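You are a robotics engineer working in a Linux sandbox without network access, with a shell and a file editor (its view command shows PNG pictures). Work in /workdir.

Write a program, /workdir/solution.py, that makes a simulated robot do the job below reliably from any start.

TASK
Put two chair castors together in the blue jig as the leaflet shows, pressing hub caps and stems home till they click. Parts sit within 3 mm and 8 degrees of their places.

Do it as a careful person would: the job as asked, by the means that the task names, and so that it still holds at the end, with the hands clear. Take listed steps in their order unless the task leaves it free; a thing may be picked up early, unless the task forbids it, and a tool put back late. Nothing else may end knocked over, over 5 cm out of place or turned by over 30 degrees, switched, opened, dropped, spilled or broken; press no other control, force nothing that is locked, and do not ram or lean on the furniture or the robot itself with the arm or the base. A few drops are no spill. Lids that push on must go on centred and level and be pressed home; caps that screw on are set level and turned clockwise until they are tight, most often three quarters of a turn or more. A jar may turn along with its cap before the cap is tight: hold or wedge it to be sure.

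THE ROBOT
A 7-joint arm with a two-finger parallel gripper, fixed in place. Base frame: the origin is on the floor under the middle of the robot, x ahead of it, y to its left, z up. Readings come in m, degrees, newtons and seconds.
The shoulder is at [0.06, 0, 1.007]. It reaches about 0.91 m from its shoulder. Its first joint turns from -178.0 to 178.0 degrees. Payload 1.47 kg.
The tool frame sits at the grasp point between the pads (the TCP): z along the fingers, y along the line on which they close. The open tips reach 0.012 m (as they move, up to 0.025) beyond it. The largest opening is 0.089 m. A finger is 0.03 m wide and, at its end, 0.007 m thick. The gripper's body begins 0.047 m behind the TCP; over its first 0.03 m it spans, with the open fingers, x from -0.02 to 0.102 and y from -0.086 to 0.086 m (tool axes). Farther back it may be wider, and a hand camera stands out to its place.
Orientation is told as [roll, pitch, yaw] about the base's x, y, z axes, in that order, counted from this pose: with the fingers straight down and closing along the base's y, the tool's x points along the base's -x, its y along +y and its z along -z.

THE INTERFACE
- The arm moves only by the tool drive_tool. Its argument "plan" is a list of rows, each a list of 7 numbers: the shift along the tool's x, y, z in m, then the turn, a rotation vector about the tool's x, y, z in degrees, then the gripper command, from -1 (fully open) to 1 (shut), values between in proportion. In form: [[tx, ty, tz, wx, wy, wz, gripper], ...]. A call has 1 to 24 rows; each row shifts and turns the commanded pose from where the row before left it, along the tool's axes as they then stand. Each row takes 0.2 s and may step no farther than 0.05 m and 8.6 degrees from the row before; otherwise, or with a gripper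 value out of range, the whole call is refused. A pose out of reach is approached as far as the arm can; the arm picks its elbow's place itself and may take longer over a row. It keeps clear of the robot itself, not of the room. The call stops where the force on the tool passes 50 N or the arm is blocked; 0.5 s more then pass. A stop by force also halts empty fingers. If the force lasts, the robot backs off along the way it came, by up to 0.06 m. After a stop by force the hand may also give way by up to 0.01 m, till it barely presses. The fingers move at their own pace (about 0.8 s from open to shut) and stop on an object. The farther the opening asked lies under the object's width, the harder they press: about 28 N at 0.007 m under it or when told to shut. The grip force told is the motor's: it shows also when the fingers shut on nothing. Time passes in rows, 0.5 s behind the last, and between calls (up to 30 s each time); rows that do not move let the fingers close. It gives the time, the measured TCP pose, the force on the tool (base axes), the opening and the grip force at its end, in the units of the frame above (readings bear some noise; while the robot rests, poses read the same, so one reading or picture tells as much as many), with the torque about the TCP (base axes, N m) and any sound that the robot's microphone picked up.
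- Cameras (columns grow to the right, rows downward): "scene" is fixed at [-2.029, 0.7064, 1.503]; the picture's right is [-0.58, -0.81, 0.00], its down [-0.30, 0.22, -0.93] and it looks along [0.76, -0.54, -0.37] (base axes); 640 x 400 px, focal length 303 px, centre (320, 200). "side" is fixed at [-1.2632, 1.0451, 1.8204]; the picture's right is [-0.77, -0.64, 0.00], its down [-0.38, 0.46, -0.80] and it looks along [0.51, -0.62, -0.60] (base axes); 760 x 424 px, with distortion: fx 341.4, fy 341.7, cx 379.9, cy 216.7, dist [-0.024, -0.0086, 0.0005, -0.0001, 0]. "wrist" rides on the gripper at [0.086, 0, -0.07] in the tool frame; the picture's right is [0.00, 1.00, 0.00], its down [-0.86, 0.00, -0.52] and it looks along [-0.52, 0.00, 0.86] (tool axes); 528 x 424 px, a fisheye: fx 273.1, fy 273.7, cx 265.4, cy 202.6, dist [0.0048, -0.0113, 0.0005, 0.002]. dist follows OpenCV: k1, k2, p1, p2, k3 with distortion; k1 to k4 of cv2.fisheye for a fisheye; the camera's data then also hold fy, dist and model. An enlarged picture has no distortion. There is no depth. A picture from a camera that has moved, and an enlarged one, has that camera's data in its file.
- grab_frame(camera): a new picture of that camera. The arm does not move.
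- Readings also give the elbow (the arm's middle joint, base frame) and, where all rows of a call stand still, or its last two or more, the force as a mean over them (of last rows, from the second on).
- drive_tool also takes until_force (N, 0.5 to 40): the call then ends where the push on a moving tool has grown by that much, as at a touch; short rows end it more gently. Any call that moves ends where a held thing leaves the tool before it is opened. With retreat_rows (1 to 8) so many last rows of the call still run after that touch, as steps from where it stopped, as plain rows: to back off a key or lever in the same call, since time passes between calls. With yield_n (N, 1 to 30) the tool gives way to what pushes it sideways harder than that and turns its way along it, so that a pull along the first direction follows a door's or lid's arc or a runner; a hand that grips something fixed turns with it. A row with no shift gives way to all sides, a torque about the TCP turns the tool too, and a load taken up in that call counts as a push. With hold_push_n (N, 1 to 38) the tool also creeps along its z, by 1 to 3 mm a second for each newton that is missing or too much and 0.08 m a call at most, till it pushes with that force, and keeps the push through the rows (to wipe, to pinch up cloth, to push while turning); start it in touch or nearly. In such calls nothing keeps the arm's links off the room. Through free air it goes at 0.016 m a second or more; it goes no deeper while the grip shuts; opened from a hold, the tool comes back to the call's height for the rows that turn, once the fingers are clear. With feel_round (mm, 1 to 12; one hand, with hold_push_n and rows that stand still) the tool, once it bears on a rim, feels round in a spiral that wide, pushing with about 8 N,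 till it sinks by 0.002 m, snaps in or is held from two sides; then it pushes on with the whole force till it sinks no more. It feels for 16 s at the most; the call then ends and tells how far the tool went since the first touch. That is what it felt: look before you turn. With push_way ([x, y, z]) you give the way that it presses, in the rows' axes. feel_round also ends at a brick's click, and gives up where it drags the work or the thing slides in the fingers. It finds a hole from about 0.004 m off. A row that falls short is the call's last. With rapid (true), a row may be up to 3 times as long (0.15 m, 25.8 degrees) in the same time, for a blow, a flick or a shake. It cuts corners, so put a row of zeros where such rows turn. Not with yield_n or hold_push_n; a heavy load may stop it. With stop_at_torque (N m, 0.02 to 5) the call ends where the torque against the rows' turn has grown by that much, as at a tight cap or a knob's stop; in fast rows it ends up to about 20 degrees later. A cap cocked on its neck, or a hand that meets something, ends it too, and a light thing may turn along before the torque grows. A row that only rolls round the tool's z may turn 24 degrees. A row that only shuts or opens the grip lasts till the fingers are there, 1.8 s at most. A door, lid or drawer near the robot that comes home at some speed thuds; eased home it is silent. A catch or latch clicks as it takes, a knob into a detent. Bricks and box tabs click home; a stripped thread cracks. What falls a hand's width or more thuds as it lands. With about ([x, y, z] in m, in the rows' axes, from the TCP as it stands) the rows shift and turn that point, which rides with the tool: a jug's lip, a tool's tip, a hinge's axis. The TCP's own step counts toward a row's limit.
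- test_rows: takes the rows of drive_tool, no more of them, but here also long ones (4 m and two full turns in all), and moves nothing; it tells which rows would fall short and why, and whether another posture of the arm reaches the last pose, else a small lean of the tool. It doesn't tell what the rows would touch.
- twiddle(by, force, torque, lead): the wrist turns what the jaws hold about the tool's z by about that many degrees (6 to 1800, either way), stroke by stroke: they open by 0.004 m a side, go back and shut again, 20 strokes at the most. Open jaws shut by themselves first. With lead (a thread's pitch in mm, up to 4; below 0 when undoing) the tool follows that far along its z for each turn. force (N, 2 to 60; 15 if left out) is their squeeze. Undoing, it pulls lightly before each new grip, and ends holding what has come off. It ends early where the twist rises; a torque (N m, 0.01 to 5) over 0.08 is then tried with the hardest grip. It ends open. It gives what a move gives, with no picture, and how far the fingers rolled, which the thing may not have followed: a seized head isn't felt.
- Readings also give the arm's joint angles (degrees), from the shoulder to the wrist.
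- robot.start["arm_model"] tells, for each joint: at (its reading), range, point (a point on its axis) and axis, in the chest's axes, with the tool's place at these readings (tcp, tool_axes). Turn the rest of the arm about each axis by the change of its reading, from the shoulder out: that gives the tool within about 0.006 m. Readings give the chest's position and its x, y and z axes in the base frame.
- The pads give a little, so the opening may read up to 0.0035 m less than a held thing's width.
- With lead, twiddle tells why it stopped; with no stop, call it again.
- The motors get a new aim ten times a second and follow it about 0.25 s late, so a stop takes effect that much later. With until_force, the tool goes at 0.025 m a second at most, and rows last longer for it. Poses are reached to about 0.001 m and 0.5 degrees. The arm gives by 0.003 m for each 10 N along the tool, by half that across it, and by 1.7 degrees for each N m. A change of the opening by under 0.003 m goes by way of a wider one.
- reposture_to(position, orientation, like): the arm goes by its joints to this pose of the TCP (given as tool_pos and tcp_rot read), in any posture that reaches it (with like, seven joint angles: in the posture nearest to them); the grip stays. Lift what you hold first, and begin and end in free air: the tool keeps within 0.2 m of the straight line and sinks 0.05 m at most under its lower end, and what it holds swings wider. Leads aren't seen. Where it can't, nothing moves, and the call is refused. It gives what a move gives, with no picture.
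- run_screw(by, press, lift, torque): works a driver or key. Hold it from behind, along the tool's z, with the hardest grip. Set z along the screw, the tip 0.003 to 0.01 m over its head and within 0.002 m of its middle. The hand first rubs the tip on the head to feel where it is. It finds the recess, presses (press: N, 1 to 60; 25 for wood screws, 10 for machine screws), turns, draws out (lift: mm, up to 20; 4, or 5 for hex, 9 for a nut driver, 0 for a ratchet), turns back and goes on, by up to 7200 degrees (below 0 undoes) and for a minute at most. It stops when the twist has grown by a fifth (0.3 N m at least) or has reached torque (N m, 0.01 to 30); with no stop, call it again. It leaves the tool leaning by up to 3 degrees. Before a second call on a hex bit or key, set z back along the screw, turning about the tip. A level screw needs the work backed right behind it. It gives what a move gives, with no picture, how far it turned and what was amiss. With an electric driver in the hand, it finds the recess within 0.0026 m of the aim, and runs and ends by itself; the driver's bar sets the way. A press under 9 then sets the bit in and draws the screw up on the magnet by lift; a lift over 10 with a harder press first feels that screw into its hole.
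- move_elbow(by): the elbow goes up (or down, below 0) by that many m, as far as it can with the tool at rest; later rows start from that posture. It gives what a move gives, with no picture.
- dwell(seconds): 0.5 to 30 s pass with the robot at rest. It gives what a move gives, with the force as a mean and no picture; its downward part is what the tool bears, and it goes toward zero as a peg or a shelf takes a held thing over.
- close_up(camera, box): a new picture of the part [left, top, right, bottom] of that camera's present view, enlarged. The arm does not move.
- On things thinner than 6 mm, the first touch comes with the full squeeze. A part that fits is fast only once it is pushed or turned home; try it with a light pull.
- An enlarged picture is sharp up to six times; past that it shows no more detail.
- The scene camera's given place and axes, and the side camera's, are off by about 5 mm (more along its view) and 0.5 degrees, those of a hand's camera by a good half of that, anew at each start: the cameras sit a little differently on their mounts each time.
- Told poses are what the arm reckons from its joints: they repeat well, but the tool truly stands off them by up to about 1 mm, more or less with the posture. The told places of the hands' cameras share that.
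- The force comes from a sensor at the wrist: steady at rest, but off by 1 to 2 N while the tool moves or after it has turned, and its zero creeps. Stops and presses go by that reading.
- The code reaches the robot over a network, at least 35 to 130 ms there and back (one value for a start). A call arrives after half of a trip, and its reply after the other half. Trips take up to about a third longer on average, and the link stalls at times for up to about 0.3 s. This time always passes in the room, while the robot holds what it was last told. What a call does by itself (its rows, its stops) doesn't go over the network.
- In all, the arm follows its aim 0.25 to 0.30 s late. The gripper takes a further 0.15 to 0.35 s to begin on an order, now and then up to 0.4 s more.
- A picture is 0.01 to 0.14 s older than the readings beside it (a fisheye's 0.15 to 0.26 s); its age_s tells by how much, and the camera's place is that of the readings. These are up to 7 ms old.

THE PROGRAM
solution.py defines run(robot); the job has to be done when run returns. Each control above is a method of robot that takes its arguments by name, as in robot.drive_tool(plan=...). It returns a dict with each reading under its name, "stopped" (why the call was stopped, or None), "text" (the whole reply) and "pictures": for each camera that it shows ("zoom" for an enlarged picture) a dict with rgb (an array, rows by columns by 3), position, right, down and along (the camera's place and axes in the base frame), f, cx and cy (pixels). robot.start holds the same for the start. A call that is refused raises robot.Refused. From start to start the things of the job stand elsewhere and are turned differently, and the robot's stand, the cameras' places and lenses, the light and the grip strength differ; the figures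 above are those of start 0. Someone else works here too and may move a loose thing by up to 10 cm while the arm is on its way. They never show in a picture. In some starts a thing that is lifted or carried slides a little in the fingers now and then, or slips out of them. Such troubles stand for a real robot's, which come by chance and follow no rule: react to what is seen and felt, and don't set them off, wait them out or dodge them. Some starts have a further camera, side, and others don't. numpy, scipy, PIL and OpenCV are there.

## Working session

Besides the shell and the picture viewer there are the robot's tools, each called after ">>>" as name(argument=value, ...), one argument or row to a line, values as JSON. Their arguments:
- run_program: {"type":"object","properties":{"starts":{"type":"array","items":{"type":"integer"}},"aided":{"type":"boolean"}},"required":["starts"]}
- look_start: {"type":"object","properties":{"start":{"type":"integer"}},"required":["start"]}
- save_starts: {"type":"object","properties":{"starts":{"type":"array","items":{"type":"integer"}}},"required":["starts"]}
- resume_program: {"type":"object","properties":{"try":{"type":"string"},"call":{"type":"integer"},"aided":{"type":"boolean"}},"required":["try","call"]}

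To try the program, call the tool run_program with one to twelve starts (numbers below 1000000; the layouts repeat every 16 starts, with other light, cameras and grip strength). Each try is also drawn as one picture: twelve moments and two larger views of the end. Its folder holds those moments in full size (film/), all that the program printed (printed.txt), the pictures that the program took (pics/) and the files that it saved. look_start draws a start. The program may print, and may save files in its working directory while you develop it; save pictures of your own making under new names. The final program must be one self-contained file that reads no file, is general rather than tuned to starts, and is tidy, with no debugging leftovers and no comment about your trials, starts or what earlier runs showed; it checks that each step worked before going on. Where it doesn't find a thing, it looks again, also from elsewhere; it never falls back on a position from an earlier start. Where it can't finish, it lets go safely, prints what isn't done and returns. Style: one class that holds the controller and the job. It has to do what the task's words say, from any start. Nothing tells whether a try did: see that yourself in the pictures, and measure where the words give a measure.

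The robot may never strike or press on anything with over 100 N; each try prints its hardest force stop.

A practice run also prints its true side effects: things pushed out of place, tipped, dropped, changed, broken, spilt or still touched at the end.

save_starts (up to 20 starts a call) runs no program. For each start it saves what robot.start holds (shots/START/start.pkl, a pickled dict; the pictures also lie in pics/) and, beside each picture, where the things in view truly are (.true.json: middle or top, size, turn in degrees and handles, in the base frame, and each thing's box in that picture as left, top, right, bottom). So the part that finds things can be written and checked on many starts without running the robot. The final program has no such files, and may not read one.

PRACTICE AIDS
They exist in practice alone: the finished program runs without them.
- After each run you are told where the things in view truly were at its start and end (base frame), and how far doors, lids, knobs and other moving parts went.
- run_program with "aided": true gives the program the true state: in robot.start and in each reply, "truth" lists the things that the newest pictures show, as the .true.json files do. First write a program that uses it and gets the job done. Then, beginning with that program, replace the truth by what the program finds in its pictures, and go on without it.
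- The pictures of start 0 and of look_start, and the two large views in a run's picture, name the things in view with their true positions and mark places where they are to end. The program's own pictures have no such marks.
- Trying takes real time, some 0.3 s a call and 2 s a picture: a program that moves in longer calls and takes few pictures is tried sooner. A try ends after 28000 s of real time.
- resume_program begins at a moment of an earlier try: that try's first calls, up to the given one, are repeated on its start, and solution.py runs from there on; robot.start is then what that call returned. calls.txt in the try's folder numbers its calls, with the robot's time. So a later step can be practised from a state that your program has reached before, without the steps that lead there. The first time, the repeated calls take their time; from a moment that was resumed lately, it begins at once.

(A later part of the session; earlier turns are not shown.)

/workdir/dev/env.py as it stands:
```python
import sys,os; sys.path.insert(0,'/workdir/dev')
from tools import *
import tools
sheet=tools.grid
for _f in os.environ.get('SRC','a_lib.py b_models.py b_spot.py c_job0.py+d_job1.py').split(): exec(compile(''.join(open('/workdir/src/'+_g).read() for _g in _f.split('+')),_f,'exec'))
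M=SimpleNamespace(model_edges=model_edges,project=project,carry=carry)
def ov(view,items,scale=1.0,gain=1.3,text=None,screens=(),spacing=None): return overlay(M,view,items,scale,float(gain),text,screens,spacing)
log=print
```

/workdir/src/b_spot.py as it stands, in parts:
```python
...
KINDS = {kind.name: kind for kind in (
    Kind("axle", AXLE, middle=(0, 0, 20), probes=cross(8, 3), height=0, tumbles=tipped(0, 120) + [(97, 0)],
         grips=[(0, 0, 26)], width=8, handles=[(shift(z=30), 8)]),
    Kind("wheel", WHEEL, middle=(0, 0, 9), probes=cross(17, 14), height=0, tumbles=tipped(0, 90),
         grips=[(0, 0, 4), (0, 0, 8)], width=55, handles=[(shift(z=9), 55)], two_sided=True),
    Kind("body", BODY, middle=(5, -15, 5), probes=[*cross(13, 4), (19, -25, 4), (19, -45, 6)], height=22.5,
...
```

>>> run_program(
  starts=[0,1,3,5,7,15],
)

```text
start 0: the program ran to its end; ended at 803 s after 498 calls; force stops 0; side effects: none; picture: runs/014_start0/film.png
truly, at the start (base frame, m): castor axle middle [0.088, 0.564, 0.759], turned -103.0 degrees; grey castor wheel middle [0.159, 0.616, 0.739], turned -40.0 degrees; grey castor wheel middle [0.089, 0.655, 0.739], turned 135.0 degrees; castor body middle [0.222, 0.703, 0.757], turned -45.0 degrees; brake disc middle [0.245, 0.488, 0.752], turned -42.0 degrees; castor axle middle [0.276, 0.37, 0.759], turned -28.0 degrees; grey castor wheel middle [0.478, 0.316, 0.739], turned 136.0 degrees; grey castor wheel middle [0.546, 0.277, 0.739], turned 48.0 degrees; castor body middle [0.539, 0.435, 0.757], turned -42.0 degrees; brake disc middle [0.337, 0.405, 0.752], turned -42.0 degrees; hub cap middle [0.314, 0.744, 0.736], turned -144.0 degrees; castor stem middle [0.224, 0.529, 0.758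], turned -42.0 degrees; hub cap middle [0.346, 0.532, 0.736], turned 38.0 degrees; castor stem middle [0.38, 0.388, 0.758], turned -42.0 degrees; castor parts board middle [0.302, 0.458, 0.743], turned -42.0 degrees
truly, at the end (base frame, m): castor axle middle [0.367, 0.635, 0.771], turned -105.0 degrees; grey castor wheel middle [0.367, 0.635, 0.784], turned -37.0 degrees; grey castor wheel middle [0.367, 0.635, 0.755], turned -145.0 degrees; castor body middle [0.443, 0.534, 0.77], turned -44.0 degrees; grey castor wheel middle [0.451, 0.551, 0.755], turned 136.0 degrees; grey castor wheel middle [0.451, 0.551, 0.784], turned -36.0 degrees; castor body middle [0.358, 0.618, 0.77], turned -44.0 degrees; hub cap middle [0.451, 0.551, 0.799], turned -175.0 degrees; castor stem middle [0.421, 0.493, 0.769], turned -44.0 degrees; hub cap middle [0.367, 0.635, 0.799], turned -141.0 degrees; castor stem middle [0.337, 0.577, 0.769], turned -44.0 degrees; castor parts board middle [0.302, 0.459, 0.743], turned -42.0 degrees; body rest middle [0.541, 0.44, 0.745], turned -41.0 degrees; body rest middle [0.225, 0.708, 0.745], turned -45.0 degrees; stylus box middle [0.559, 0.209, 0.738], turned -45.0 degrees; cable box middle [0.651, 0.301, 0.739], turned -45.0 degrees
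done [1, 1, 4, 1, 1, 1, 1, 6, 1, 1, 1, 1, 1, 1]

start 1: the program ran to its end; ended at 659 s after 441 calls; force stops 0; side effects: none; picture: runs/014_start1/film.png
truly, at the start (base frame, m): castor axle middle [0.264, 0.445, 0.759], turned 57.0 degrees; grey castor wheel middle [0.123, 0.406, 0.739], turned 16.0 degrees; grey castor wheel middle [0.175, 0.569, 0.739], turned 83.0 degrees; castor body middle [0.283, 0.653, 0.757], turned -51.0 degrees; brake disc middle [0.237, 0.353, 0.752], turned -45.0 degrees; castor axle middle [0.069, 0.447, 0.759], turned 55.0 degrees; grey castor wheel middle [0.395, 0.154, 0.739], turned -132.0 degrees; grey castor wheel middle [0.481, 0.12, 0.739], turned -94.0 degrees; castor body middle [0.539, 0.231, 0.757], turned -46.0 degrees; brake disc middle [0.325, 0.265, 0.752], turned -45.0 degrees; hub cap middle [0.424, 0.213, 0.736], turned -125.0 degrees; castor stem middle [0.218, 0.395, 0.758], turned -45.0 degrees; hub cap middle [0.317, 0.205, 0.736], turned 81.0 degrees; castor stem middle [0.366, 0.246, 0.758], turned -45.0 degrees; castor parts board middle [0.292, 0.32, 0.743], turned -45.0 degrees; body rest middle [0.543, 0.236, 0.745], turned -46.0 degrees
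truly, at the end (base frame, m): castor axle middle [0.452, 0.409, 0.771], turned 56.0 degrees; grey castor wheel middle [0.366, 0.494, 0.784], turned 15.0 degrees; grey castor wheel middle [0.451, 0.409, 0.784], turned 84.0 degrees; castor body middle [0.358, 0.477, 0.77], turned -45.0 degrees; brake disc middle [0.451, 0.409, 0.773], turned -148.0 degrees; castor axle middle [0.367, 0.494, 0.771], turned 54.0 degrees; grey castor wheel middle [0.452, 0.409, 0.755], turned -132.0 degrees; grey castor wheel middle [0.367, 0.494, 0.755], turned -95.0 degrees; castor body middle [0.443, 0.392, 0.77], turned -45.0 degrees; brake disc middle [0.367, 0.494, 0.773], turned -120.0 degrees; hub cap middle [0.452, 0.409, 0.799], turned -129.0 degrees; castor stem middle [0.421, 0.351, 0.769], turned -45.0 degrees; hub cap middle [0.367, 0.494, 0.799], turned 91.0 degrees; castor stem middle [0.336, 0.436, 0.769], turned -45.0 degrees; castor parts board middle [0.292, 0.32, 0.743], turned -45.0 degrees; body rest middle [0.543, 0.236, 0.745], turned -46.0 degrees
done [1, 1, 1, 1, 1, 1, 1, 1, 1, 1, 1, 1, 1, 1]

start 3: the program ran to its end; ended at 542 s after 359 calls; force stops 0; side effects: none; picture: runs/014_start3/film.png
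truly, at the start (base frame, m): castor axle middle [0.189, 0.465, 0.759], turned -16.0 degrees; grey castor wheel middle [0.127, 0.634, 0.739], turned -50.0 degrees; grey castor wheel middle [0.066, 0.682, 0.739], turned -41.0 degrees; castor body middle [0.234, 0.766, 0.757], turned -48.0 degrees; brake disc middle [0.202, 0.53, 0.752], turned -45.0 degrees; castor axle middle [0.159, 0.691, 0.759], turned 119.0 degrees; grey castor wheel middle [0.327, 0.313, 0.739], turned -88.0 degrees; grey castor wheel middle [0.465, 0.31, 0.739], turned -154.0 degrees; castor body middle [0.534, 0.432, 0.757], turned -76.0 degrees; brake disc middle [0.289, 0.442, 0.752], turned -45.0 degrees; hub cap middle [0.4, 0.689, 0.736], turned 88.0 degrees; castor stem middle [0.182, 0.571, 0.758], turned -45.0 degrees; hub cap middle [0.39, 0.471, 0.736], turned -40.0 degrees; castor stem middle [0.331, 0.423, 0.758], turned -45.0 degrees; castor parts board middle [0.257, 0.497, 0.743], turned -45.0 degrees; body rest middle [0.539, 0.434, 0.745], turned -76.0 degrees
truly, at the end (base frame, m): grey castor wheel middle [0.416, 0.586, 0.755], turned -50.0 degrees; grey castor wheel middle [0.331, 0.671, 0.755], turned -27.0 degrees; castor body middle [0.407, 0.569, 0.769], turned -44.0 degrees; castor axle middle [0.416, 0.586, 0.771], turned 116.0 degrees; grey castor wheel middle [0.416, 0.586, 0.784], turned -88.0 degrees; grey castor wheel middle [0.331, 0.671, 0.784], turned -153.0 degrees; castor body middle [0.322, 0.654, 0.769], turned -45.0 degrees; hub cap middle [0.389, 0.346, 0.736], turned 84.0 degrees; castor stem middle [0.331, 0.423, 0.758], turned -45.0 degrees; castor parts board middle [0.256, 0.497, 0.743], turned -45.0 degrees; body rest middle [0.539,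 0.434, 0.745], turned -76.0 degrees; stylus box middle [0.523, 0.245, 0.738], turned -45.0 degrees; cable box middle [0.615, 0.337, 0.739], turned -45.0 degrees; battery middle [0.568, 0.186, 0.739], turned -45.0 degrees; earphone case middle [0.649, 0.267, 0.739], turned -45.0 degrees; wipes middle [0.713, 0.331, 0.738], turned -45.0 degrees
FAILED Stuck('there is no room to grip the cap')

start 5: the program ran to its end; ended at 607 s after 398 calls; force stops 0; side effects: none; picture: runs/014_start5/film.png
truly, at the start (base frame, m): castor axle middle [0.232, 0.361, 0.759], turned 16.0 degrees; grey castor wheel middle [0.094, 0.598, 0.739], turned -69.0 degrees; grey castor wheel middle [-0.037, 0.641, 0.739], turned 12.0 degrees; castor body middle [0.166, 0.72, 0.757], turned -58.0 degrees; brake disc middle [0.166, 0.494, 0.752], turned -45.0 degrees; castor axle middle [0.048, 0.669, 0.759], turned -8.0 degrees; grey castor wheel middle [0.389, 0.348, 0.739], turned -46.0 degrees; grey castor wheel middle [0.4, 0.25, 0.739], turned 150.0 degrees; castor body middle [0.512, 0.483, 0.757], turned -30.0 degrees; brake disc middle [0.254, 0.407, 0.752], turned -45.0 degrees; hub cap middle [0.32, 0.755, 0.736], turned 138.0 degrees; castor stem middle [0.147, 0.536, 0.758], turned -45.0 degrees; hub cap middle [0.525, 0.346, 0.736], turned 9.0 degrees; castor stem middle [0.296, 0.387, 0.758], turned -45.0 degrees; castor parts board middle [0.221, 0.462, 0.743], turned -45.0 degrees; stylus box middle [0.488, 0.209, 0.738], turned -45.0 degrees
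truly, at the end (base frame, m): grey castor wheel middle [0.38, 0.551, 0.784], turned -67.0 degrees; grey castor wheel middle [0.381, 0.551, 0.755], turned 101.0 degrees; castor body middle [0.287, 0.619, 0.77], turned -44.0 degrees; grey castor wheel middle [0.296, 0.636, 0.755], turned -45.0 degrees; grey castor wheel middle [0.296, 0.636, 0.784], turned 58.0 degrees; castor body middle [0.372, 0.534, 0.77], turned -44.0 degrees; hub cap middle [0.381, 0.551, 0.799], turned 123.0 degrees; castor stem middle [0.266, 0.577, 0.769], turned -44.0 degrees; hub cap middle [0.296, 0.636, 0.799], turned -82.0 degrees; castor stem middle [0.35, 0.492, 0.769], turned -44.0 degrees; castor parts board middle [0.221, 0.462, 0.743], turned -45.0 degrees; body rest middle [0.514, 0.488, 0.745], turned -30.0 degrees; stylus box middle [0.488, 0.209, 0.738], turned -45.0 degrees; cable box middle [0.58, 0.301, 0.739], turned -45.0 degrees; body rest middle [0.17, 0.724, 0.745], turned -58.0 degrees; leaflet middle [0.496, 0.801, 0.863], turned -42.0 degrees
done [1, 1, 1, 1, 1, 1, 1, 1, 1, 1, 1, 1, 1, 1]

start 7: the program ran to its end; ended at 765 s after 495 calls; force stops 0; side effects: none; picture: runs/014_start7/film.png
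truly, at the start (base frame, m): castor axle middle [0.28, 0.566, 0.759], turned -173.0 degrees; grey castor wheel middle [0.193, 0.582, 0.739], turned -65.0 degrees; grey castor wheel middle [0.085, 0.597, 0.739], turned 154.0 degrees; castor body middle [0.257, 0.667, 0.757], turned -50.0 degrees; brake disc middle [0.272, 0.459, 0.752], turned -45.0 degrees; castor axle middle [0.231, 0.431, 0.759], turned 68.0 degrees; grey castor wheel middle [0.472, 0.293, 0.739], turned 46.0 degrees; grey castor wheel middle [0.538, 0.21, 0.739], turned -86.0 degrees; castor body middle [0.639, 0.394, 0.757], turned -34.0 degrees; brake disc middle [0.36, 0.371, 0.752], turned -45.0 degrees; hub cap middle [0.34, 0.725, 0.736], turned -89.0 degrees; castor stem middle [0.253, 0.501, 0.758], turned -45.0 degrees; hub cap middle [0.405, 0.417, 0.742], turned 148.0 degrees; castor stem middle [0.402, 0.352, 0.758], turned -45.0 degrees
truly, at the end (base frame, m): castor axle middle [0.487, 0.515, 0.771], turned -174.0 degrees; grey castor wheel middle [0.402, 0.6, 0.784], turned -65.0 degrees; grey castor wheel middle [0.487, 0.515, 0.784], turned -116.0 degrees; castor body middle [0.393, 0.583, 0.77], turned -44.0 degrees; brake disc middle [0.487, 0.515, 0.773], turned 34.0 degrees; castor axle middle [0.402, 0.6, 0.771], turned 69.0 degrees; grey castor wheel middle [0.487, 0.515, 0.755], turned 46.0 degrees; grey castor wheel middle [0.402, 0.6, 0.755], turned -175.0 degrees; castor body middle [0.478, 0.498, 0.77], turned -44.0 degrees; hub cap middle [0.402, 0.6, 0.799], turned -104.0 degrees; castor stem middle [0.457, 0.457, 0.769], turned -44.0 degrees; hub cap middle [0.487, 0.515, 0.799], turned 144.0 degrees; castor stem middle [0.372, 0.542, 0.769], turned -44.0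 degrees; castor parts board middle [0.327, 0.426, 0.743], turned -45.0 degrees; body rest middle [0.641, 0.399, 0.745], turned -34.0 degrees; body rest middle [0.261, 0.671, 0.745], turned -49.0 degrees
done [1, 1, 1, 1, 1, 1, 8, 1, 1, 1, 1, 2, 1, 1]

start 15: the program ran to its end; ended at 649 s after 414 calls; force stops 0; side effects: none; picture: runs/014_start15/film.png
truly, at the start (base frame, m): castor axle middle [0.45, 0.397, 0.759], turned -156.0 degrees; grey castor wheel middle [0.15, 0.562, 0.739], turned -54.0 degrees; grey castor wheel middle [0.104, 0.631, 0.739], turned 125.0 degrees; castor body middle [0.231, 0.717, 0.757], turned -54.0 degrees; brake disc middle [0.237, 0.494, 0.752], turned -45.0 degrees; castor axle middle [0.274, 0.389, 0.759], turned -176.0 degrees; grey castor wheel middle [0.434, 0.319, 0.739], turned -61.0 degrees; grey castor wheel middle [0.521, 0.264, 0.739], turned -17.0 degrees; castor body middle [0.541, 0.414, 0.757], turned -44.0 degrees; brake disc middle [0.325, 0.407, 0.752], turned -45.0 degrees; hub cap middle [0.291, 0.465, 0.748], turned -28.0 degrees; castor stem middle [0.218, 0.536, 0.758], turned -45.0 degrees; hub cap middle [0.268, 0.592, 0.736], turned -146.0 degrees; castor stem middle [0.366, 0.387, 0.758], turned -45.0 degrees; castor parts board middle [0.292, 0.462, 0.743], turned -45.0 degrees
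truly, at the end (base frame, m): grey castor wheel middle [0.366, 0.635, 0.784], turned -101.0 degrees; grey castor wheel middle [0.451, 0.55, 0.784], turned 124.0 degrees; castor body middle [0.358, 0.618, 0.77], turned -45.0 degrees; grey castor wheel middle [0.452, 0.551, 0.755], turned -60.0 degrees; grey castor wheel middle [0.367, 0.635, 0.755], turned -17.0 degrees; castor body middle [0.443, 0.533, 0.77], turned -44.0 degrees; hub cap middle [0.452, 0.55, 0.799], turned -27.0 degrees; castor stem middle [0.336, 0.577, 0.769], turned -45.0 degrees; hub cap middle [0.367, 0.635, 0.799], turned -146.0 degrees; castor stem middle [0.421, 0.492, 0.769], turned -44.0 degrees; castor parts board middle [0.291, 0.462, 0.743], turned -45.0 degrees; body rest middle [0.545, 0.419, 0.745], turned -44.0 degrees; leaflet middle [0.557, 0.736, 0.863], turned -30.0 degrees; body rest middle [0.235, 0.721, 0.745], turned -54.0 degrees; stylus box middle [0.559, 0.209, 0.738], turned -45.0 degrees; cable box middle [0.651, 0.301, 0.739], turned -45.0 degrees
done [1, 1, 1, 1, 1, 1, 1, 1, 2, 1, 1, 1, 1, 1]
```

```bash
cd /workdir && cat runs/014_start0/log.txt | cut -c1-170 | grep -v confirm
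```

```text
[ 0.5  4.2  1.9 -0.1 -0.3  0.3 -4.8 -3.5  0.3 -0.   0.  -0.4] [0.9 0.8 0.7 0.7 0.7 0.7 0.7 0.7]
survey [('axle', 0.76), ('axle', 0.86), ('body', 0.6), ('body', 0.77), ('cap', 0.79), ('cap', 0.83), ('disc', 0.82), ('disc', 0.85), ('stem', 0.68), ('stem', 0.7), ('whee
axle 1 t=60
  call 40
   grip 8.2 (0, -90, 6, 12, -90)
   take: miss [ 0.2 -0.   0.2] gap 7.9 [0.0, -0.2, -0.4]
   hold [-1.1  0.1  1.4] [0.4 0.4 0.2] q 0.72 gap 7.9
   insert: left -0.3 of 4.0 [-0.4, 0.3, -0.6] False False
   inspect [-0.  -0.1  0.2] 0.2 q 0.85
axle 1 t=100
  call 64
   grip 10.0 (0, -90, 0, 12, -90)
   take: miss [-0.1  0.1 -0.8] gap 7.9 [0.2, -0.1, -0.1]
   hold [-0.9  0.1  0.6] [ 0.4 -0.1  0. ] q 0.72 gap 7.9
   insert: left 1.1 of 4.0 [-1.5, -0.8, 2.5] False False
   inspect [0.  0.1 0.2] 0.2 q 0.93
wheel 1 t=137
  call 89
   grip 5.6 (0, 0, 6, 12, -90)
   take: miss [ 0.2 -0.5 -0.2] gap 0.0 [0.1, 0.1, -0.3]
wheel 2 t=160
  call 102
wheel 3 t=166
  call 106
   grip 6.5 (0, -180, 6, 12, -90)
   take: miss [-0.1 -0.6 -0.5] gap 54.7 [-0.2, 0.2, -0.2]
      ! 119 stopped in row 6: the held thing left the tool; the commanded pose is  
   DROPPED [-278.4 -170.3  100.6] gap 0.0
wheel 4 t=192
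  call 120
   seek wheel [-295.2 -170.3   -6.9] merit 0.72
   grip 6.1 (0, -180, 6, 12, -90)
   take: miss [-0.1 -0.2  0.9] gap 54.0 [-0.1, -0.1, 0.3]
   hold [-0.1 -0.   0.7] [0.1 0.3 0. ] q 0.77 gap 54.0
   insert: left 0.5 of 54.0 [0.1, 0.1, -0.3] False False
   inspect [0.3 0.1 0.1] 0.2 q 0.81
wheel 1 t=245
  call 148
   grip 10.0 (0, -90, 0, 12, -90)
   take: miss [ 0.1  0.8 -0.6] gap 54.7 [0.4, 0.3, -0.1]
   hold [-0.5 -0.   0.4] [-0.1 -0.  -0. ] q 0.77 gap 54.7
   insert: left -0.1 of 54.0 [-0.1, -0.1, -0.1] False False
   inspect [-0.6  0.9 -0.2] 0.2 q 0.81
body 1 t=285
  call 173
   grip 7.7 (0, -90, 6, 12, -90)
   take: miss [ 0.3 -0.8 -0.1] gap 53.3 [0.0, 0.0, -0.1]
   hold [-0.6 -0.1  0.8] [ 0.3  0.5 -0.4] q 0.77 gap 53.3
   insert: left 5.4 of 36.0 [0.1, 0.4, -0.2] False False
   inspect [0.1 0.2 0.6] 1.1 q 0.82
body 1 t=321
  call 197
   examine body [-226.4  -25.7    6.5] merit 0.75 tilt 0 low 14.4 first 0.55
   grip 5.9 (0, -90, 12, 12, -90)
   take: miss [ 0.5 -0.7 -0.8] gap 53.3 [0.0, -0.1, 2.1]
   hold [-0.7 -0.1  0.4] [ 0.3  0.3 -0.2] q 0.76 gap 53.3
   insert: left 5.6 of 36.0 [-0.2, 0.0, -0.3] False False
   inspect [-0.4  1.   0.4] 0.5 q 0.83
disc 1 t=387
  call 224
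   grip 1.1 (0, -90, -6, 12, -180)
   take: miss [ 0.5  0.9 -1.8] gap 30.1 [-0.2, 0.5, 0.3]
   hold [-0.2 -0.   0.8] [ 0.1  0.  -0. ] q 0.80 gap 30.1
   insert: left 4.2 of 30.0 [-0.2, 0.3, 0.3] False False
   inspect [-0.1  0.3  1.1] 0.1 q 0.76
disc 1 t=428
  call 248
   grip 3.6 (0, -90, 0, 12, 0)
   take: miss [ 0.9  0.6 -3.3] gap 41.9 [-0.1, -0.1, 0.5]
disc 2 t=446
  call 260
   grip 3.6 (0, -90, 0, 12, 0)
   take: miss [ 1.  -0.2 -3.2] gap 41.9 [-0.2, -0.2, 0.3]
disc 3 t=463
  call 272
   grip 3.6 (0, -90, 0, 12, 0)
   take: miss [-0.6 -0.  -3.6] gap 41.6 [0.4, 0.2, 0.2]
disc 4 t=481
  call 284
   grip 3.6 (0, -90, 0, 12, 0)
   take: miss [ 1.1 -0.9 -3.2] gap 42.5 [-0.7, -1.4, 2.8]
disc 5 t=499
  call 296
   grip 3.5 (0, -90, 0, 12, 0)
   take: miss [ 0.8 -0.2 -3.5] gap 41.6 [0.0, 0.1, 0.3]
disc 6 t=518
  call 309
   grip 3.5 (0, -75, 0, 12, 0)
   take: miss [-0.5 -0.6 -0.3] gap 29.2 [0.4, 0.0, -0.2]
   hold [-0.9  0.   0.9] [-0.  -0.6 -0. ] q 0.83 gap 29.2
   insert: left 5.1 of 30.0 [0.1, -0.2, 0.3] False False
   inspect [-0.8 -0.1  1. ] 0.1 q 0.82
wheel 1 t=556
  call 333
   grip 8.2 (0, -90, 6, 12, -90)
   take: miss [-0.2 -0.1  1. ] gap 54.7 [0.1, 0.2, 0.1]
   hold [-0.6 -0.   0.8] [-0.   0.3 -0. ] q 0.73 gap 54.7
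   insert: left 4.7 of 25.0 [0.3, 0.1, -0.8] False False
   inspect [-0.1 -0.1  0.1] 0.3 q 0.76
wheel 1 t=593
  call 358
   grip 9.1 (0, 0, 0, 12, -90)
   take: miss [ 0.1  1.1 -0.1] gap 54.4 [0.1, 0.1, -0.1]
   hold [ 0.1 -0.   0.2] [ 0.2  0.4 -0. ] q 0.75 gap 54.4
   insert: left 4.9 of 25.0 [-0.2, 0.3, -0.3] False False
   inspect [ 0.1  0.6 -0.1] 0.3 q 0.74
cap 1 t=632
  call 382
   grip -4.6 (0, 90, 12, 12, -90)
   take: miss [ 0.5 -0.5 -0. ] gap 21.6 [-0.1, 0.1, 0.1]
   hold [-1.7  0.   0.9] [ 0.  -0.3  0. ] q 0.84 gap 21.6
   insert: left 0.3 of 7.0 [0.1, -0.1, 0.9] False False
   press 3 [0.3 1.2 0.5] [0.1, -1.3, 5.1] True
   inspect [-0.3  0.6  0.4] 0.1 q 0.92
cap 1 t=683
  call 415
   grip 1.7 (0, -60, 24, 12, -90)
   take: miss [-0.3  0.1  0.3] gap 21.6 [0.0, 0.4, 0.0]
   hold [-1.3 -0.   1.1] [0.  0.2 0. ] q 0.82 gap 21.6
   insert: left 1.0 of 7.0 [0.3, 0.0, -0.5] False False
   press 3 [0.5 0.5 0.5] [-0.5, -0.1, 5.3] True
   inspect [-0.   0.1  0.5] 0.1 q 0.91
stem 1 t=727
  call 446
   grip 10.0 (0, -90, 0, 12, -90)
   take: miss [-0.3 -0.9 -0.2] gap 10.8 [0.0, -0.4, 0.3]
   hold [-0.6  0.6  1.1] [-0.  -0.5  0.9] q 0.65 gap 10.8
   hold [-3.4 -0.   2.9] [  0.  -11.5   0.1] q 0.39 gap 10.8
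   insert: left -0.1 of 18.0 [-0.9, -2.1, 0.1] False False
   press 3 [ 1.4  0.6 -0.1] [-3.9, -5.7, 1.0] True
   inspect [ 0.5  0.9 -0.5] 0.6 q 0.80
stem 1 t=766
  call 472
   grip 10.0 (0, -90, 0, 12, -90)
   take: miss [-0.7 -0.7  0. ] gap 10.8 [-0.3, 0.6, -0.1]
   hold [-0.8  0.5  1.4] [-0.  -0.4  0.9] q 0.79 gap 10.8
   hold [-1.1 -0.   1.5] [ 0.  -0.9  0.1] q 0.43 gap 10.8
   insert: left 1.1 of 18.0 [-1.0, -1.6, -0.1] False False
   press 3 [1.2 0.8 0. ] [-1.7, -3.2, 0.2] True
   inspect [ 0.1  1.  -0.5] 0.7 q 0.84
real 570 cpu 109
```

```bash
cd /workdir && cat runs/014_start3/log.txt | cut -c1-170 | tail -40; echo; echo ======; cat runs/014_start7/log.txt | cut -c1-170 | awk '/^disc 1/{p=1} p' | grep -v 'call' | head -150
```

```text
  call 300
   confirm cap [111.9 -89.2 -16. ] q 0.98
   grip 6.4 (0, -90, 12, 12, -90)
   confirm cap [112.5 -89.5 -16. ] q 0.95
   take: miss [ 0.3  0.5 -0.7] gap 22.0 [0.0, 0.1, 0.2]
   hold [-3.6 -0.   3.3] [ 0.  -0.1  0. ] q 0.67 gap 22.0
   insert: left 1.5 of 7.0 [-0.2, -0.8, 2.7] False False
   press 3 [-0.3 -0.3  0.4] [0.5, -0.2, 3.5] True
   inspect [-0.2  0.6  0.5] 0.3 q 0.90
cap 1 t=499
  call 331
   confirm cap [-34.1  72.4 -16. ] q 0.93
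   grip -inf None
   turn -7.2 (270, 16, -1, 16, np.float64(3.0))
   confirm cap [-33.9  72.3 -16. ] q 0.90
   take: miss [-1.5  0.6  0.4] gap 21.6 [0.1, 0.0, 0.3]
   lay down [ 200.2 -177.7   13.5] merit 2.6
cap 2 t=529
  call 349
   seek cap [ 200.  -178.3   -4.6] merit 0.92
   examine cap [ 199.5 -179.5   -6.5] merit 0.93 tilt 180 low -2.5 first 0.72
   grip -inf None
   turn -inf None
Traceback (most recent call last):
  File "solution.py", line 1240, in run
    try: j.work(); print('done',[st.tries for st in j.steps])
         ~~~~~~^^
  File "solution.py", line 1184, in work
    if self.try_step(step):
       ~~~~~~~~~~~~~^^^^^^
  File "solution.py", line 1225, in try_step
    return super().try_step(step)
           ~~~~~~~~~~~~~~~~^^^^^^
  File "solution.py", line 1158, in try_step
    grip = self.choose_turn(part, around)
  File "solution.py", line 975, in choose_turn
    raise Stuck(f"there is no room to grip the {kind.name}")
<run_path>.Stuck: there is no room to grip the cap

real 392 cpu 66

======
disc 1 t=294
   confirm disc [  61.3 -180.8    4. ] q 0.86
   grip 3.6 (0, -90, 0, 12, 0)
   confirm disc [  61.4 -180.8    4. ] q 0.86
   take: miss [ 0.   0.1 -3.6] gap 42.0 [-0.2, -0.1, 0.9]
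disc 2 t=312
   confirm disc [  61.5 -180.8    4. ] q 0.87
   grip 3.6 (0, -90, 0, 12, 0)
   confirm disc [  61.6 -181.     4. ] q 0.87
   take: miss [ 0.  -0.3 -3.6] gap 42.0 [-0.5, -0.1, 0.5]
disc 3 t=329
   confirm disc [  61.4 -180.9    4. ] q 0.87
   grip 3.6 (0, -90, 0, 12, 0)
   confirm disc [  61.6 -180.8    4. ] q 0.87
   take: miss [ 0.8 -0.5 -3.3] gap 42.0 [-0.4, -0.4, 0.8]
disc 4 t=347
   confirm disc [  61.3 -180.8    4. ] q 0.85
   grip 3.6 (0, -90, 0, 12, 0)
   confirm disc [  61.5 -180.7    4. ] q 0.87
   take: miss [-0.7  0.2 -3.3] gap 42.0 [-0.6, -0.5, 1.0]
disc 5 t=364
   confirm disc [  61.2 -180.6    4. ] q 0.85
   grip 3.6 (0, -90, 0, 12, 0)
   confirm disc [  61.5 -180.6    4. ] q 0.88
   take: miss [ 0.4  0.4 -3.6] gap 41.6 [-0.4, -0.4, 0.7]
disc 6 t=382
   confirm disc [  61.7 -180.5    4. ] q 0.86
   grip 3.5 (0, -90, 0, 12, 0)
   confirm disc [  61.6 -180.7    4. ] q 0.86
   take: miss [-0.1  0.3 -3.5] gap 42.0 [-0.7, -0.4, 1.0]
disc 7 t=401
   confirm disc [  61.3 -180.7    4. ] q 0.84
   grip 3.6 (0, -90, 0, 12, 0)
   confirm disc [  61.4 -180.9    4. ] q 0.87
   take: miss [-0.3 -0.2 -3.4] gap 42.0 [-0.6, -0.2, 0.9]
disc 8 t=418
   confirm disc [  61.1 -180.5    4. ] q 0.86
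   grip 3.6 (0, -90, 0, 12, 0)
   confirm disc [  61.4 -180.7    4. ] q 0.88
   take: miss [-0.6 -0.8  0.8] gap 29.6 [0.1, -0.1, 0.1]
   hold [ 0.2  0.  -0.1] [-0.  -0.9 -0. ] q 0.77 gap 29.6
   insert: left 7.6 of 30.0 [-0.1, -0.1, -0.2] False False
   inspect [-0.4  0.2  1.5] 0.1 q 0.77
disc 1 t=457
   confirm disc [ -62.6 -180.7    4. ] q 0.89
   grip 3.5 (0, -75, 0, 12, 0)
   confirm disc [ -62.3 -181.     4. ] q 0.87
   take: miss [ 0.3  0.3 -0.1] gap 28.8 [0.1, 0.2, 0.2]
   hold [-0.6  0.   0.5] [-0.1 -0.5 -0. ] q 0.71 gap 28.8
   insert: left 5.6 of 30.0 [0.2, -0.1, 0.3] False False
   inspect [-1.2  0.5  1.5] 0.1 q 0.79
wheel 1 t=496
   confirm wheel [-205.7 -149.4  -16. ] q 0.75
   grip 10.0 (0, -90, 0, 12, -90)
   confirm wheel [-205.3 -149.6  -16. ] q 0.76
   take: miss [-0.3 -1.1  0. ] gap 54.8 [0.0, 0.0, 0.3]
   hold [-0.1 -0.   0.2] [ 0.  -0.2  0. ] q 0.69 gap 54.8
   insert: left 4.6 of 25.0 [0.0, -0.1, -0.1] False False
   inspect [-0.5 -0.2  0.6] 0.3 q 0.71
wheel 1 t=531
   confirm wheel [-292.6 -215.5  -16. ] q 0.70
   grip 8.7 (0, -180, 0, 12, -90)
   confirm wheel [-293. -215.  -16.] q 0.74
   take: miss [ 0.  -0.9 -0.1] gap 54.8 [0.1, 0.2, -0.1]
   hold [ 0.2 -0.  -0.3] [-0.1  0.2  0. ] q 0.68 gap 54.8
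   insert: left 5.0 of 25.0 [-0.4, 0.0, -0.1] False False
   inspect [-0.2 -0.1  0.5] 0.3 q 0.72
cap 1 t=570
   confirm cap [-203.5   55.5  -16. ] q 0.77
   grip 3.6 (0, -75, 18, 12, -90)
   confirm cap [-203.2   55.3  -16. ] q 0.91
   take: miss [-0.8 -0.2  0.8] gap 22.0 [0.1, -0.2, 0.5]
   hold [-1.2  0.   1.1] [ 0.  -0.2  0. ] q 0.71 gap 22.0
   insert: left 0.1 of 7.0 [-0.4, 0.1, 1.0] False True
   inspect [-0.2  0.2  0.6] 0.0 q 0.90
cap 1 t=604
   examine cap [  60.8 -120.5   -7.9] merit 0.75 tilt 47 low 1.2 first 0.32
   grip -inf None
   turn 13.1 (270, 64, 34, 17, np.float64(8.0))
   confirm cap [  61.  -120.7   -7.9] q 0.75
   take: miss [0.7 1.  0.4] gap 21.6 [0.1, -0.1, 0.0]
   lay down [ 219.4 -186.3   12.4] merit -3.5
cap 2 t=644
   seek cap [ 221.5 -179.    -4.4] merit 0.82
   examine cap [ 221.1 -179.3  -16. ] merit 0.87 tilt 0 low 1.2 first 0.67
   grip 10.0 (0, -90, 0, 12, -90)
   confirm cap [ 221.2 -180.   -16. ] q 0.89
   take: miss [-0.3  0.2 -0.3] gap 21.6 [-0.2, -0.1, -0.3]
   hold [-0.6  0.   0.8] [ 0.  -0.1  0. ] q 0.82 gap 21.6
   insert: left 0.7 of 7.0 [-0.6, -0.8, -1.6] False True
   inspect [-0.5  1.   0.8] 0.2 q 0.85
stem 1 t=690
   confirm stem [ 104.5 -159.5   12. ] q 0.65
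   grip 10.0 (0, -90, 0, 12, -90)
   confirm stem [ 104.3 -159.7   12. ] q 0.67
   take: miss [ 0.4  0.8 -0.4] gap 10.8 [0.0, 0.1, 0.0]
   hold [-0.2 -0.4  0.1] [ 0.  -0.  -0.4] q 0.49 gap 10.8
   hold [-0.7 -0.   1. ] [ 0.  -0.5 -0.2] q 0.35 gap 10.8
   insert: left 0.2 of 18.0 [-0.2, -0.2, -0.6] False False
   press 3 [1.5 1.2 0.4] [-1.9, -2.5, 0.0] True
   inspect [ 0.2  1.1 -0.5] 0.7 q 0.62
stem 1 t=727
   confirm stem [-105.7 -159.4   12. ] q 0.64
   grip 10.0 (0, -90, 0, 12, -90)
   confirm stem [-105.6 -159.6   12. ] q 0.70
   take: miss [ 0.4  0.1 -0.9] gap 10.8 [0.2, -0.1, 0.0]
   hold [-0.3 -0.3  0.4] [ 0.  -0.5 -0.6] q 0.69 gap 10.8
   hold [-1.6 -0.1  1.9] [ 0.  -0.3 -0.2] q 0.35 gap 10.8
   insert: left 0.3 of 18.0 [-0.5, 0.3, 0.1] False False
   press 3 [1.2 1.2 0.1] [-3.3, -3.2, 1.5] True
   inspect [ 0.   0.9 -0.5] 0.7 q 0.65
real 545 cpu 87
```

```bash
cd /workdir && sed -n 249,262p runs/014_start0/spy.txt | cut -c1-220; grep -n "^10[0-9] \|^9[0-9] " runs/014_start0/spy.txt | cut -c1-200; ls runs/014_start0 runs/014_start0/pics | head -30
```

```text
332 drive_tool 4 {} t 556.0 [0.4235, 0.5226, 0.8861] [0.3, -0.3, -134.4] F [-0.7, -2.4, -0.1] gap 0.0884  
334 drive_tool 10 {} t 558.7 [0.1367, 0.5944, 0.8811] [-0.3, 0.2, -134.5] F [-0.6, -2.0, 0.1] gap 0.0884  
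335 drive_tool 4 {} t 560.1 [0.1371, 0.5944, 0.8825] [0.2, 0.3, -134.5] F [-0.7, -2.1, 0.1] gap 0.0884  
338 drive_tool 4 {} t 563.3 [0.16, 0.6179, 0.8442] [0.5, 5.9, -135.0] F [-1.1, -2.4, 0.1] gap 0.0796  
339 drive_tool 3 {} t 564.5 [0.1601, 0.6179, 0.8445] [0.0, 5.9, -135.1] F [-1.3, -2.2, 0.3] gap 0.0796  
341 drive_tool 1 {} t 565.9 [0.1601, 0.6179, 0.8444] [0.0, 5.9, -135.1] F [-0.9, -2.5, 0.5] gap 0.0668  
342 drive_tool 5 {} t 567.7 [0.1597, 0.6179, 0.7972] [0.0, 5.9, -135.1] F [-1.4, -2.1, 0.0] gap 0.0664  
343 drive_tool 11 {'until_force': 5} t 570.5 [0.1597, 0.6175, 0.7561] [0.0, 5.9, -135.1] F [0.2, 0.3, 0.1] gap 0.0664  
344 drive_tool 1 {} t 572.3 [0.1597, 0.6174, 0.757] [0.0, 5.9, -135.1] F [0.1, 0.2, 0.1] gap 0.0547  
345 drive_tool 4 {} t 573.7 [0.1599, 0.618, 0.7719] [0.0, 5.9, -135.1] F [0.1, -0.2, -0.3] gap 0.0547  
346 drive_tool 6 {} t 575.5 [0.1602, 0.618, 0.8448] [0.0, 5.9, -135.1] F [0.0, 0.1, -0.4] gap 0.0547  
347 drive_tool 11 {} t 578.4 [0.3672, 0.6358, 0.8431] [0.0, 5.8, -135.1] F [-0.3, 0.2, -0.2] gap 0.0547  
348 drive_tool 3 {} t 579.6 [0.3672, 0.6357, 0.8442] [0.0, 5.9, -135.1] F [0.1, 0.1, -0.4] gap 0.0547  
350 drive_tool 1 {} t 580.6 [0.3674, 0.6358, 0.8398] [0.0, 5.9, -135.1] F [0.2, -0.3, -0.4] gap 0.0547  
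60:90 drive_tool 10 {} t 139.8 [0.523, 0.2556, 0.8829] [-0.2, 0.1, -134.5] F [0.1, -0.4, -0.1] gap 0.0887  
61:91 drive_tool 4 {} t 141.2 [0.5239, 0.2552, 0.8819] [-0.1, 0.1, -134.5] F [-0.1, -0.5, 0.0] gap 0.0887  
62:94 drive_tool 14 {} t 147.1 [0.5452, 0.2787, 0.8441] [-0.1, 6.3, -44.7] F [0.8, 2.1, 0.2] gap 0.0799  
63:95 drive_tool 3 {} t 148.3 [0.5452, 0.2786, 0.8441] [0.0, 5.7, -45.3] F [1.0, 1.7, 0.1] gap 0.0799  
64:97 drive_tool 1 {} t 149.7 [0.5452, 0.2786, 0.8441] [0.0, 5.7, -45.3] F [1.1, 1.8, 0.0] gap 0.0668  
65:98 drive_tool 5 {} t 151.3 [0.5455, 0.2772, 0.7973] [-0.1, 5.8, -44.7] F [0.8, 1.7, 0.3] gap 0.0668  
66:99 drive_tool 11 {'until_force': 5} t 154.2 [0.5442, 0.2778, 0.7574] [-0.2, 6.0, -45.4] F [0.0, 0.0, -0.3] gap 0.0668  
67:100 drive_tool 1 {} t 156.0 [0.5442, 0.2778, 0.7575] [-0.2, 5.9, -45.4] F [0.1, 0.1, -0.3] gap 0.0  
68:101 drive_tool 1 {} t 157.6 [0.5442, 0.2778, 0.7575] [-0.2, 5.9, -45.4] F [0.2, 0.1, -0.1] gap 0.0664  
69:102 drive_tool 7 {} t 159.6 [0.544, 0.2781, 0.8436] [-0.1, 5.9, -45.4] F [0.2, 0.1, -0.5] gap 0.0664  
70:103 drive_tool 1 {} t 161.0 [0.5441, 0.2783, 0.8447] [-0.2, 5.9, -45.4] F [0.0, 0.1, -0.6] gap 0.0884  
71:104 drive_tool 14 {} t 164.4 [0.5239, 0.2544, 0.8821] [-0.1, -0.3, -134.6] F [-0.5, -2.0, -0.8] gap 0.0884  
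72:105 drive_tool 4 {} t 165.8 [0.5232, 0.2551, 0.8819] [-0.2, 0.1, -134.6] F [-0.7, -2.2, -0.5] gap 0.0884  
73:107 drive_tool 17 {} t 171.3 [0.0641, 0.6316, 0.8823] [-0.1, 0.1, -134.6] F [-0.9, -1.9, -0.6] gap 0.0884  
74:108 drive_tool 4 {} t 172.7 [0.0659, 0.6331, 0.8823] [-0.2, 0.1, -134.6] F [-0.7, -1.8, -0.8] gap 0.0884  
runs/014_start0:
calls.txt
film
film.png
log.pkl
log.txt
pics
printed.txt
solution.py
spy.txt

runs/014_start0/pics:
000_scene.json
000_scene.png
000_side.json
000_side.png
000_wrist.json
000_wrist.png
001_wrist.json
001_wrist.png
004_wrist.json
004_wrist.png
005_zoom.json
005_zoom.png
007_zoom.json
007_zoom.png
008_zoom.json
008_zoom.png
011_zoom.json
011_zoom.png
```

```bash
cd /workdir && cat dev/tools.py | head -80; cat dev/data.py
```

```text
import pickle,json,sys,time,glob
import numpy as np, cv2
from PIL import Image
sys.path.insert(0,'/workdir/dev')
np.set_printoptions(precision=2,suppress=True,linewidth=200)
U=np.array([1,-1,0])/2**.5; V=np.array([1,1,0])/2**.5
def loadpic(path):
    d=json.load(open(path[:-4]+'.json')); d['rgb']=np.array(Image.open(path).convert('RGB'))
    for k in ('position','right','down','along','dist'):
        if k in d: d[k]=np.array(d[k])
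    return d
def grid(ims,cols,out='/tmp/a.png',size=None):
    if size: ims=[cv2.resize(i,(size,int(size*i.shape[0]/i.shape[1])),interpolation=cv2.INTER_AREA) for i in ims]
    h=max(i.shape[0] for i in ims); w=max(i.shape[1] for i in ims)
    rows=(len(ims)+cols-1)//cols
    W=np.zeros((rows*h,cols*w,3),np.uint8)
    for k,i in enumerate(ims): W[k//cols*h:k//cols*h+i.shape[0],k%cols*w:k%cols*w+i.shape[1]]=i
    Image.fromarray(W).save(out)
def overlay(M,view,items,scale=1.5,gain=1.0,text=None,screens=(),spacing=None):
    im=cv2.resize(np.clip(view.rgb*gain,0,255).astype(np.uint8),None,fx=scale,fy=scale,interpolation=cv2.INTER_CUBIC)
    for solids,pose in items:
        p,t=M.model_edges(view,solids,pose,screens,spacing)
        for q in (M.project(view,M.carry(pose,p))+0.5)*scale-0.5:
            if abs(q).max()<5000: cv2.circle(im,(int(q[0]*16),int(q[1]*16)),10,(0,255,0),-1,cv2.LINE_AA,4)
    im=np.ascontiguousarray(im[::-1,::-1])
    if text: cv2.putText(im,text,(5,18),0,0.55,(255,0,0),2)
    return im
KN={'castor axle':'axle','grey castor wheel':'wheel','castor body':'body','brake disc':'disc','hub cap':'cap','castor stem':'stem'}
def truth(s):
    T={}
    for k in (s,s%16,s%16+16):
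      for c in ('wrist','side','scene'):
        p=f'/workdir/shots/{k}/pics/000_{c}.true.json'
        if os.path.exists(p):
            for x in json.load(open(p))['things']: T[(x['name'],tuple(np.round(x['centre'],3)))]=x
    out=[]
    for x in T.values():
        c=np.array(x['centre'])
        if x['name'] not in KN: continue
        k=KN[x['name']]
        P=frame(c,turn(Z*x['yaw']))
        P=P@{'axle':shift(z=-29),'wheel':shift(z=-9),'body':shift(-5.5,18.5,-4.5),'disc':shift(z=-2.5),'cap':shift(z=-6),'stem':shift(0,5,0)}[k]
        if not any(k==k2 and norm(P[:3,3]-P2[:3,3])<0.005 for k2,P2,_ in out): out.append((k,P,x['tilt']))
    return out
def gathered(s):
    d=pickle.load(open(glob.glob(f'/workdir/runs/01[01]_start{s}/log.pkl')[0],'rb'))
    if s<8 or s==19: d['jig'][2,3]+=0.0012
    return d
STARTS=[0,1,2,19,4,5,6,7,8,9,10,11,12,13,14,15]
```

```bash
cd /workdir && awk '$1>=249 && $1<=262' runs/014_start0/spy.txt | cut -c1-240; cat > /tmp/v.py <<'E'
exec(open('/workdir/dev/env.py').read())
def kept(run): return pickle.load(open(f'/workdir/runs/{run}/log.pkl','rb'))['kept']
E
cat > /tmp/1.py <<'E'
exec(open('/tmp/v.py').read())
K=kept('014_start0')
ims=[ov(v,[(KINDS[k].solids,p)],1.0,text=f'{t} {k} {n}') for t,v,k,p,tool,gap,n in K if 248<n<262 or 90<n<100]
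K=kept('014_start3')
ims+=[ov(v,[(KINDS[k].solids,p)],1.0,text=f'{t} {k} {n}') for t,v,k,p,tool,gap,n in K if n>331]
print(len(ims))
sheet(ims,4,size=400)
E
python /tmp/1.py
```

```text
249 drive_tool 7 {} t 429.9 [0.2217, 0.4659, 0.8952] [0.0, 0.3, -134.4] F [0.0, -0.1, 0.3] gap 0.0887  
250 drive_tool 4 {} t 431.3 [0.2222, 0.4662, 0.8952] [0.1, -0.3, -134.4] F [-0.2, 0.4, 0.1] gap 0.0887  
253 drive_tool 4 {} t 436.3 [0.2459, 0.4883, 0.8425] [0.1, 0.2, -135.0] F [0.4, 0.0, 0.2] gap 0.0799  
254 drive_tool 3 {} t 437.5 [0.2444, 0.4882, 0.8426] [0.0, 0.3, -135.0] F [0.0, 0.0, 0.2] gap 0.0799  
256 drive_tool 1 {} t 439.1 [0.2444, 0.4882, 0.8425] [0.0, 0.3, -135.0] F [-0.1, 0.0, 0.2] gap 0.0419  
257 drive_tool 4 {} t 440.5 [0.2435, 0.4881, 0.8102] [0.2, -0.2, -135.0] F [0.1, 0.2, 0.4] gap 0.0419  
258 drive_tool 11 {'until_force': 5} t 443.3 [0.2457, 0.4882, 0.7729] [0.1, -0.3, -135.0] F [-0.1, -0.1, 0.5] gap 0.0419  stopped in row 11: the force on the tool changed by as much as was ask
259 drive_tool 1 {} t 444.1 [0.2457, 0.4881, 0.7729] [0.1, -0.2, -135.0] F [0.0, 0.0, 0.3] gap 0.0419  
260 drive_tool 6 {} t 446.0 [0.2454, 0.4883, 0.8427] [0.2, -0.2, -135.0] F [-0.2, -0.1, -0.2] gap 0.0419  
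261 drive_tool 4 {} t 447.4 [0.2219, 0.465, 0.8957] [0.2, -0.2, -134.5] F [-0.1, -0.1, 0.1] gap 0.0887  
262 drive_tool 4 {} t 448.8 [0.2226, 0.4662, 0.8959] [0.2, -0.2, -134.5] F [0.0, -0.2, -0.2] gap 0.0887  
9
```

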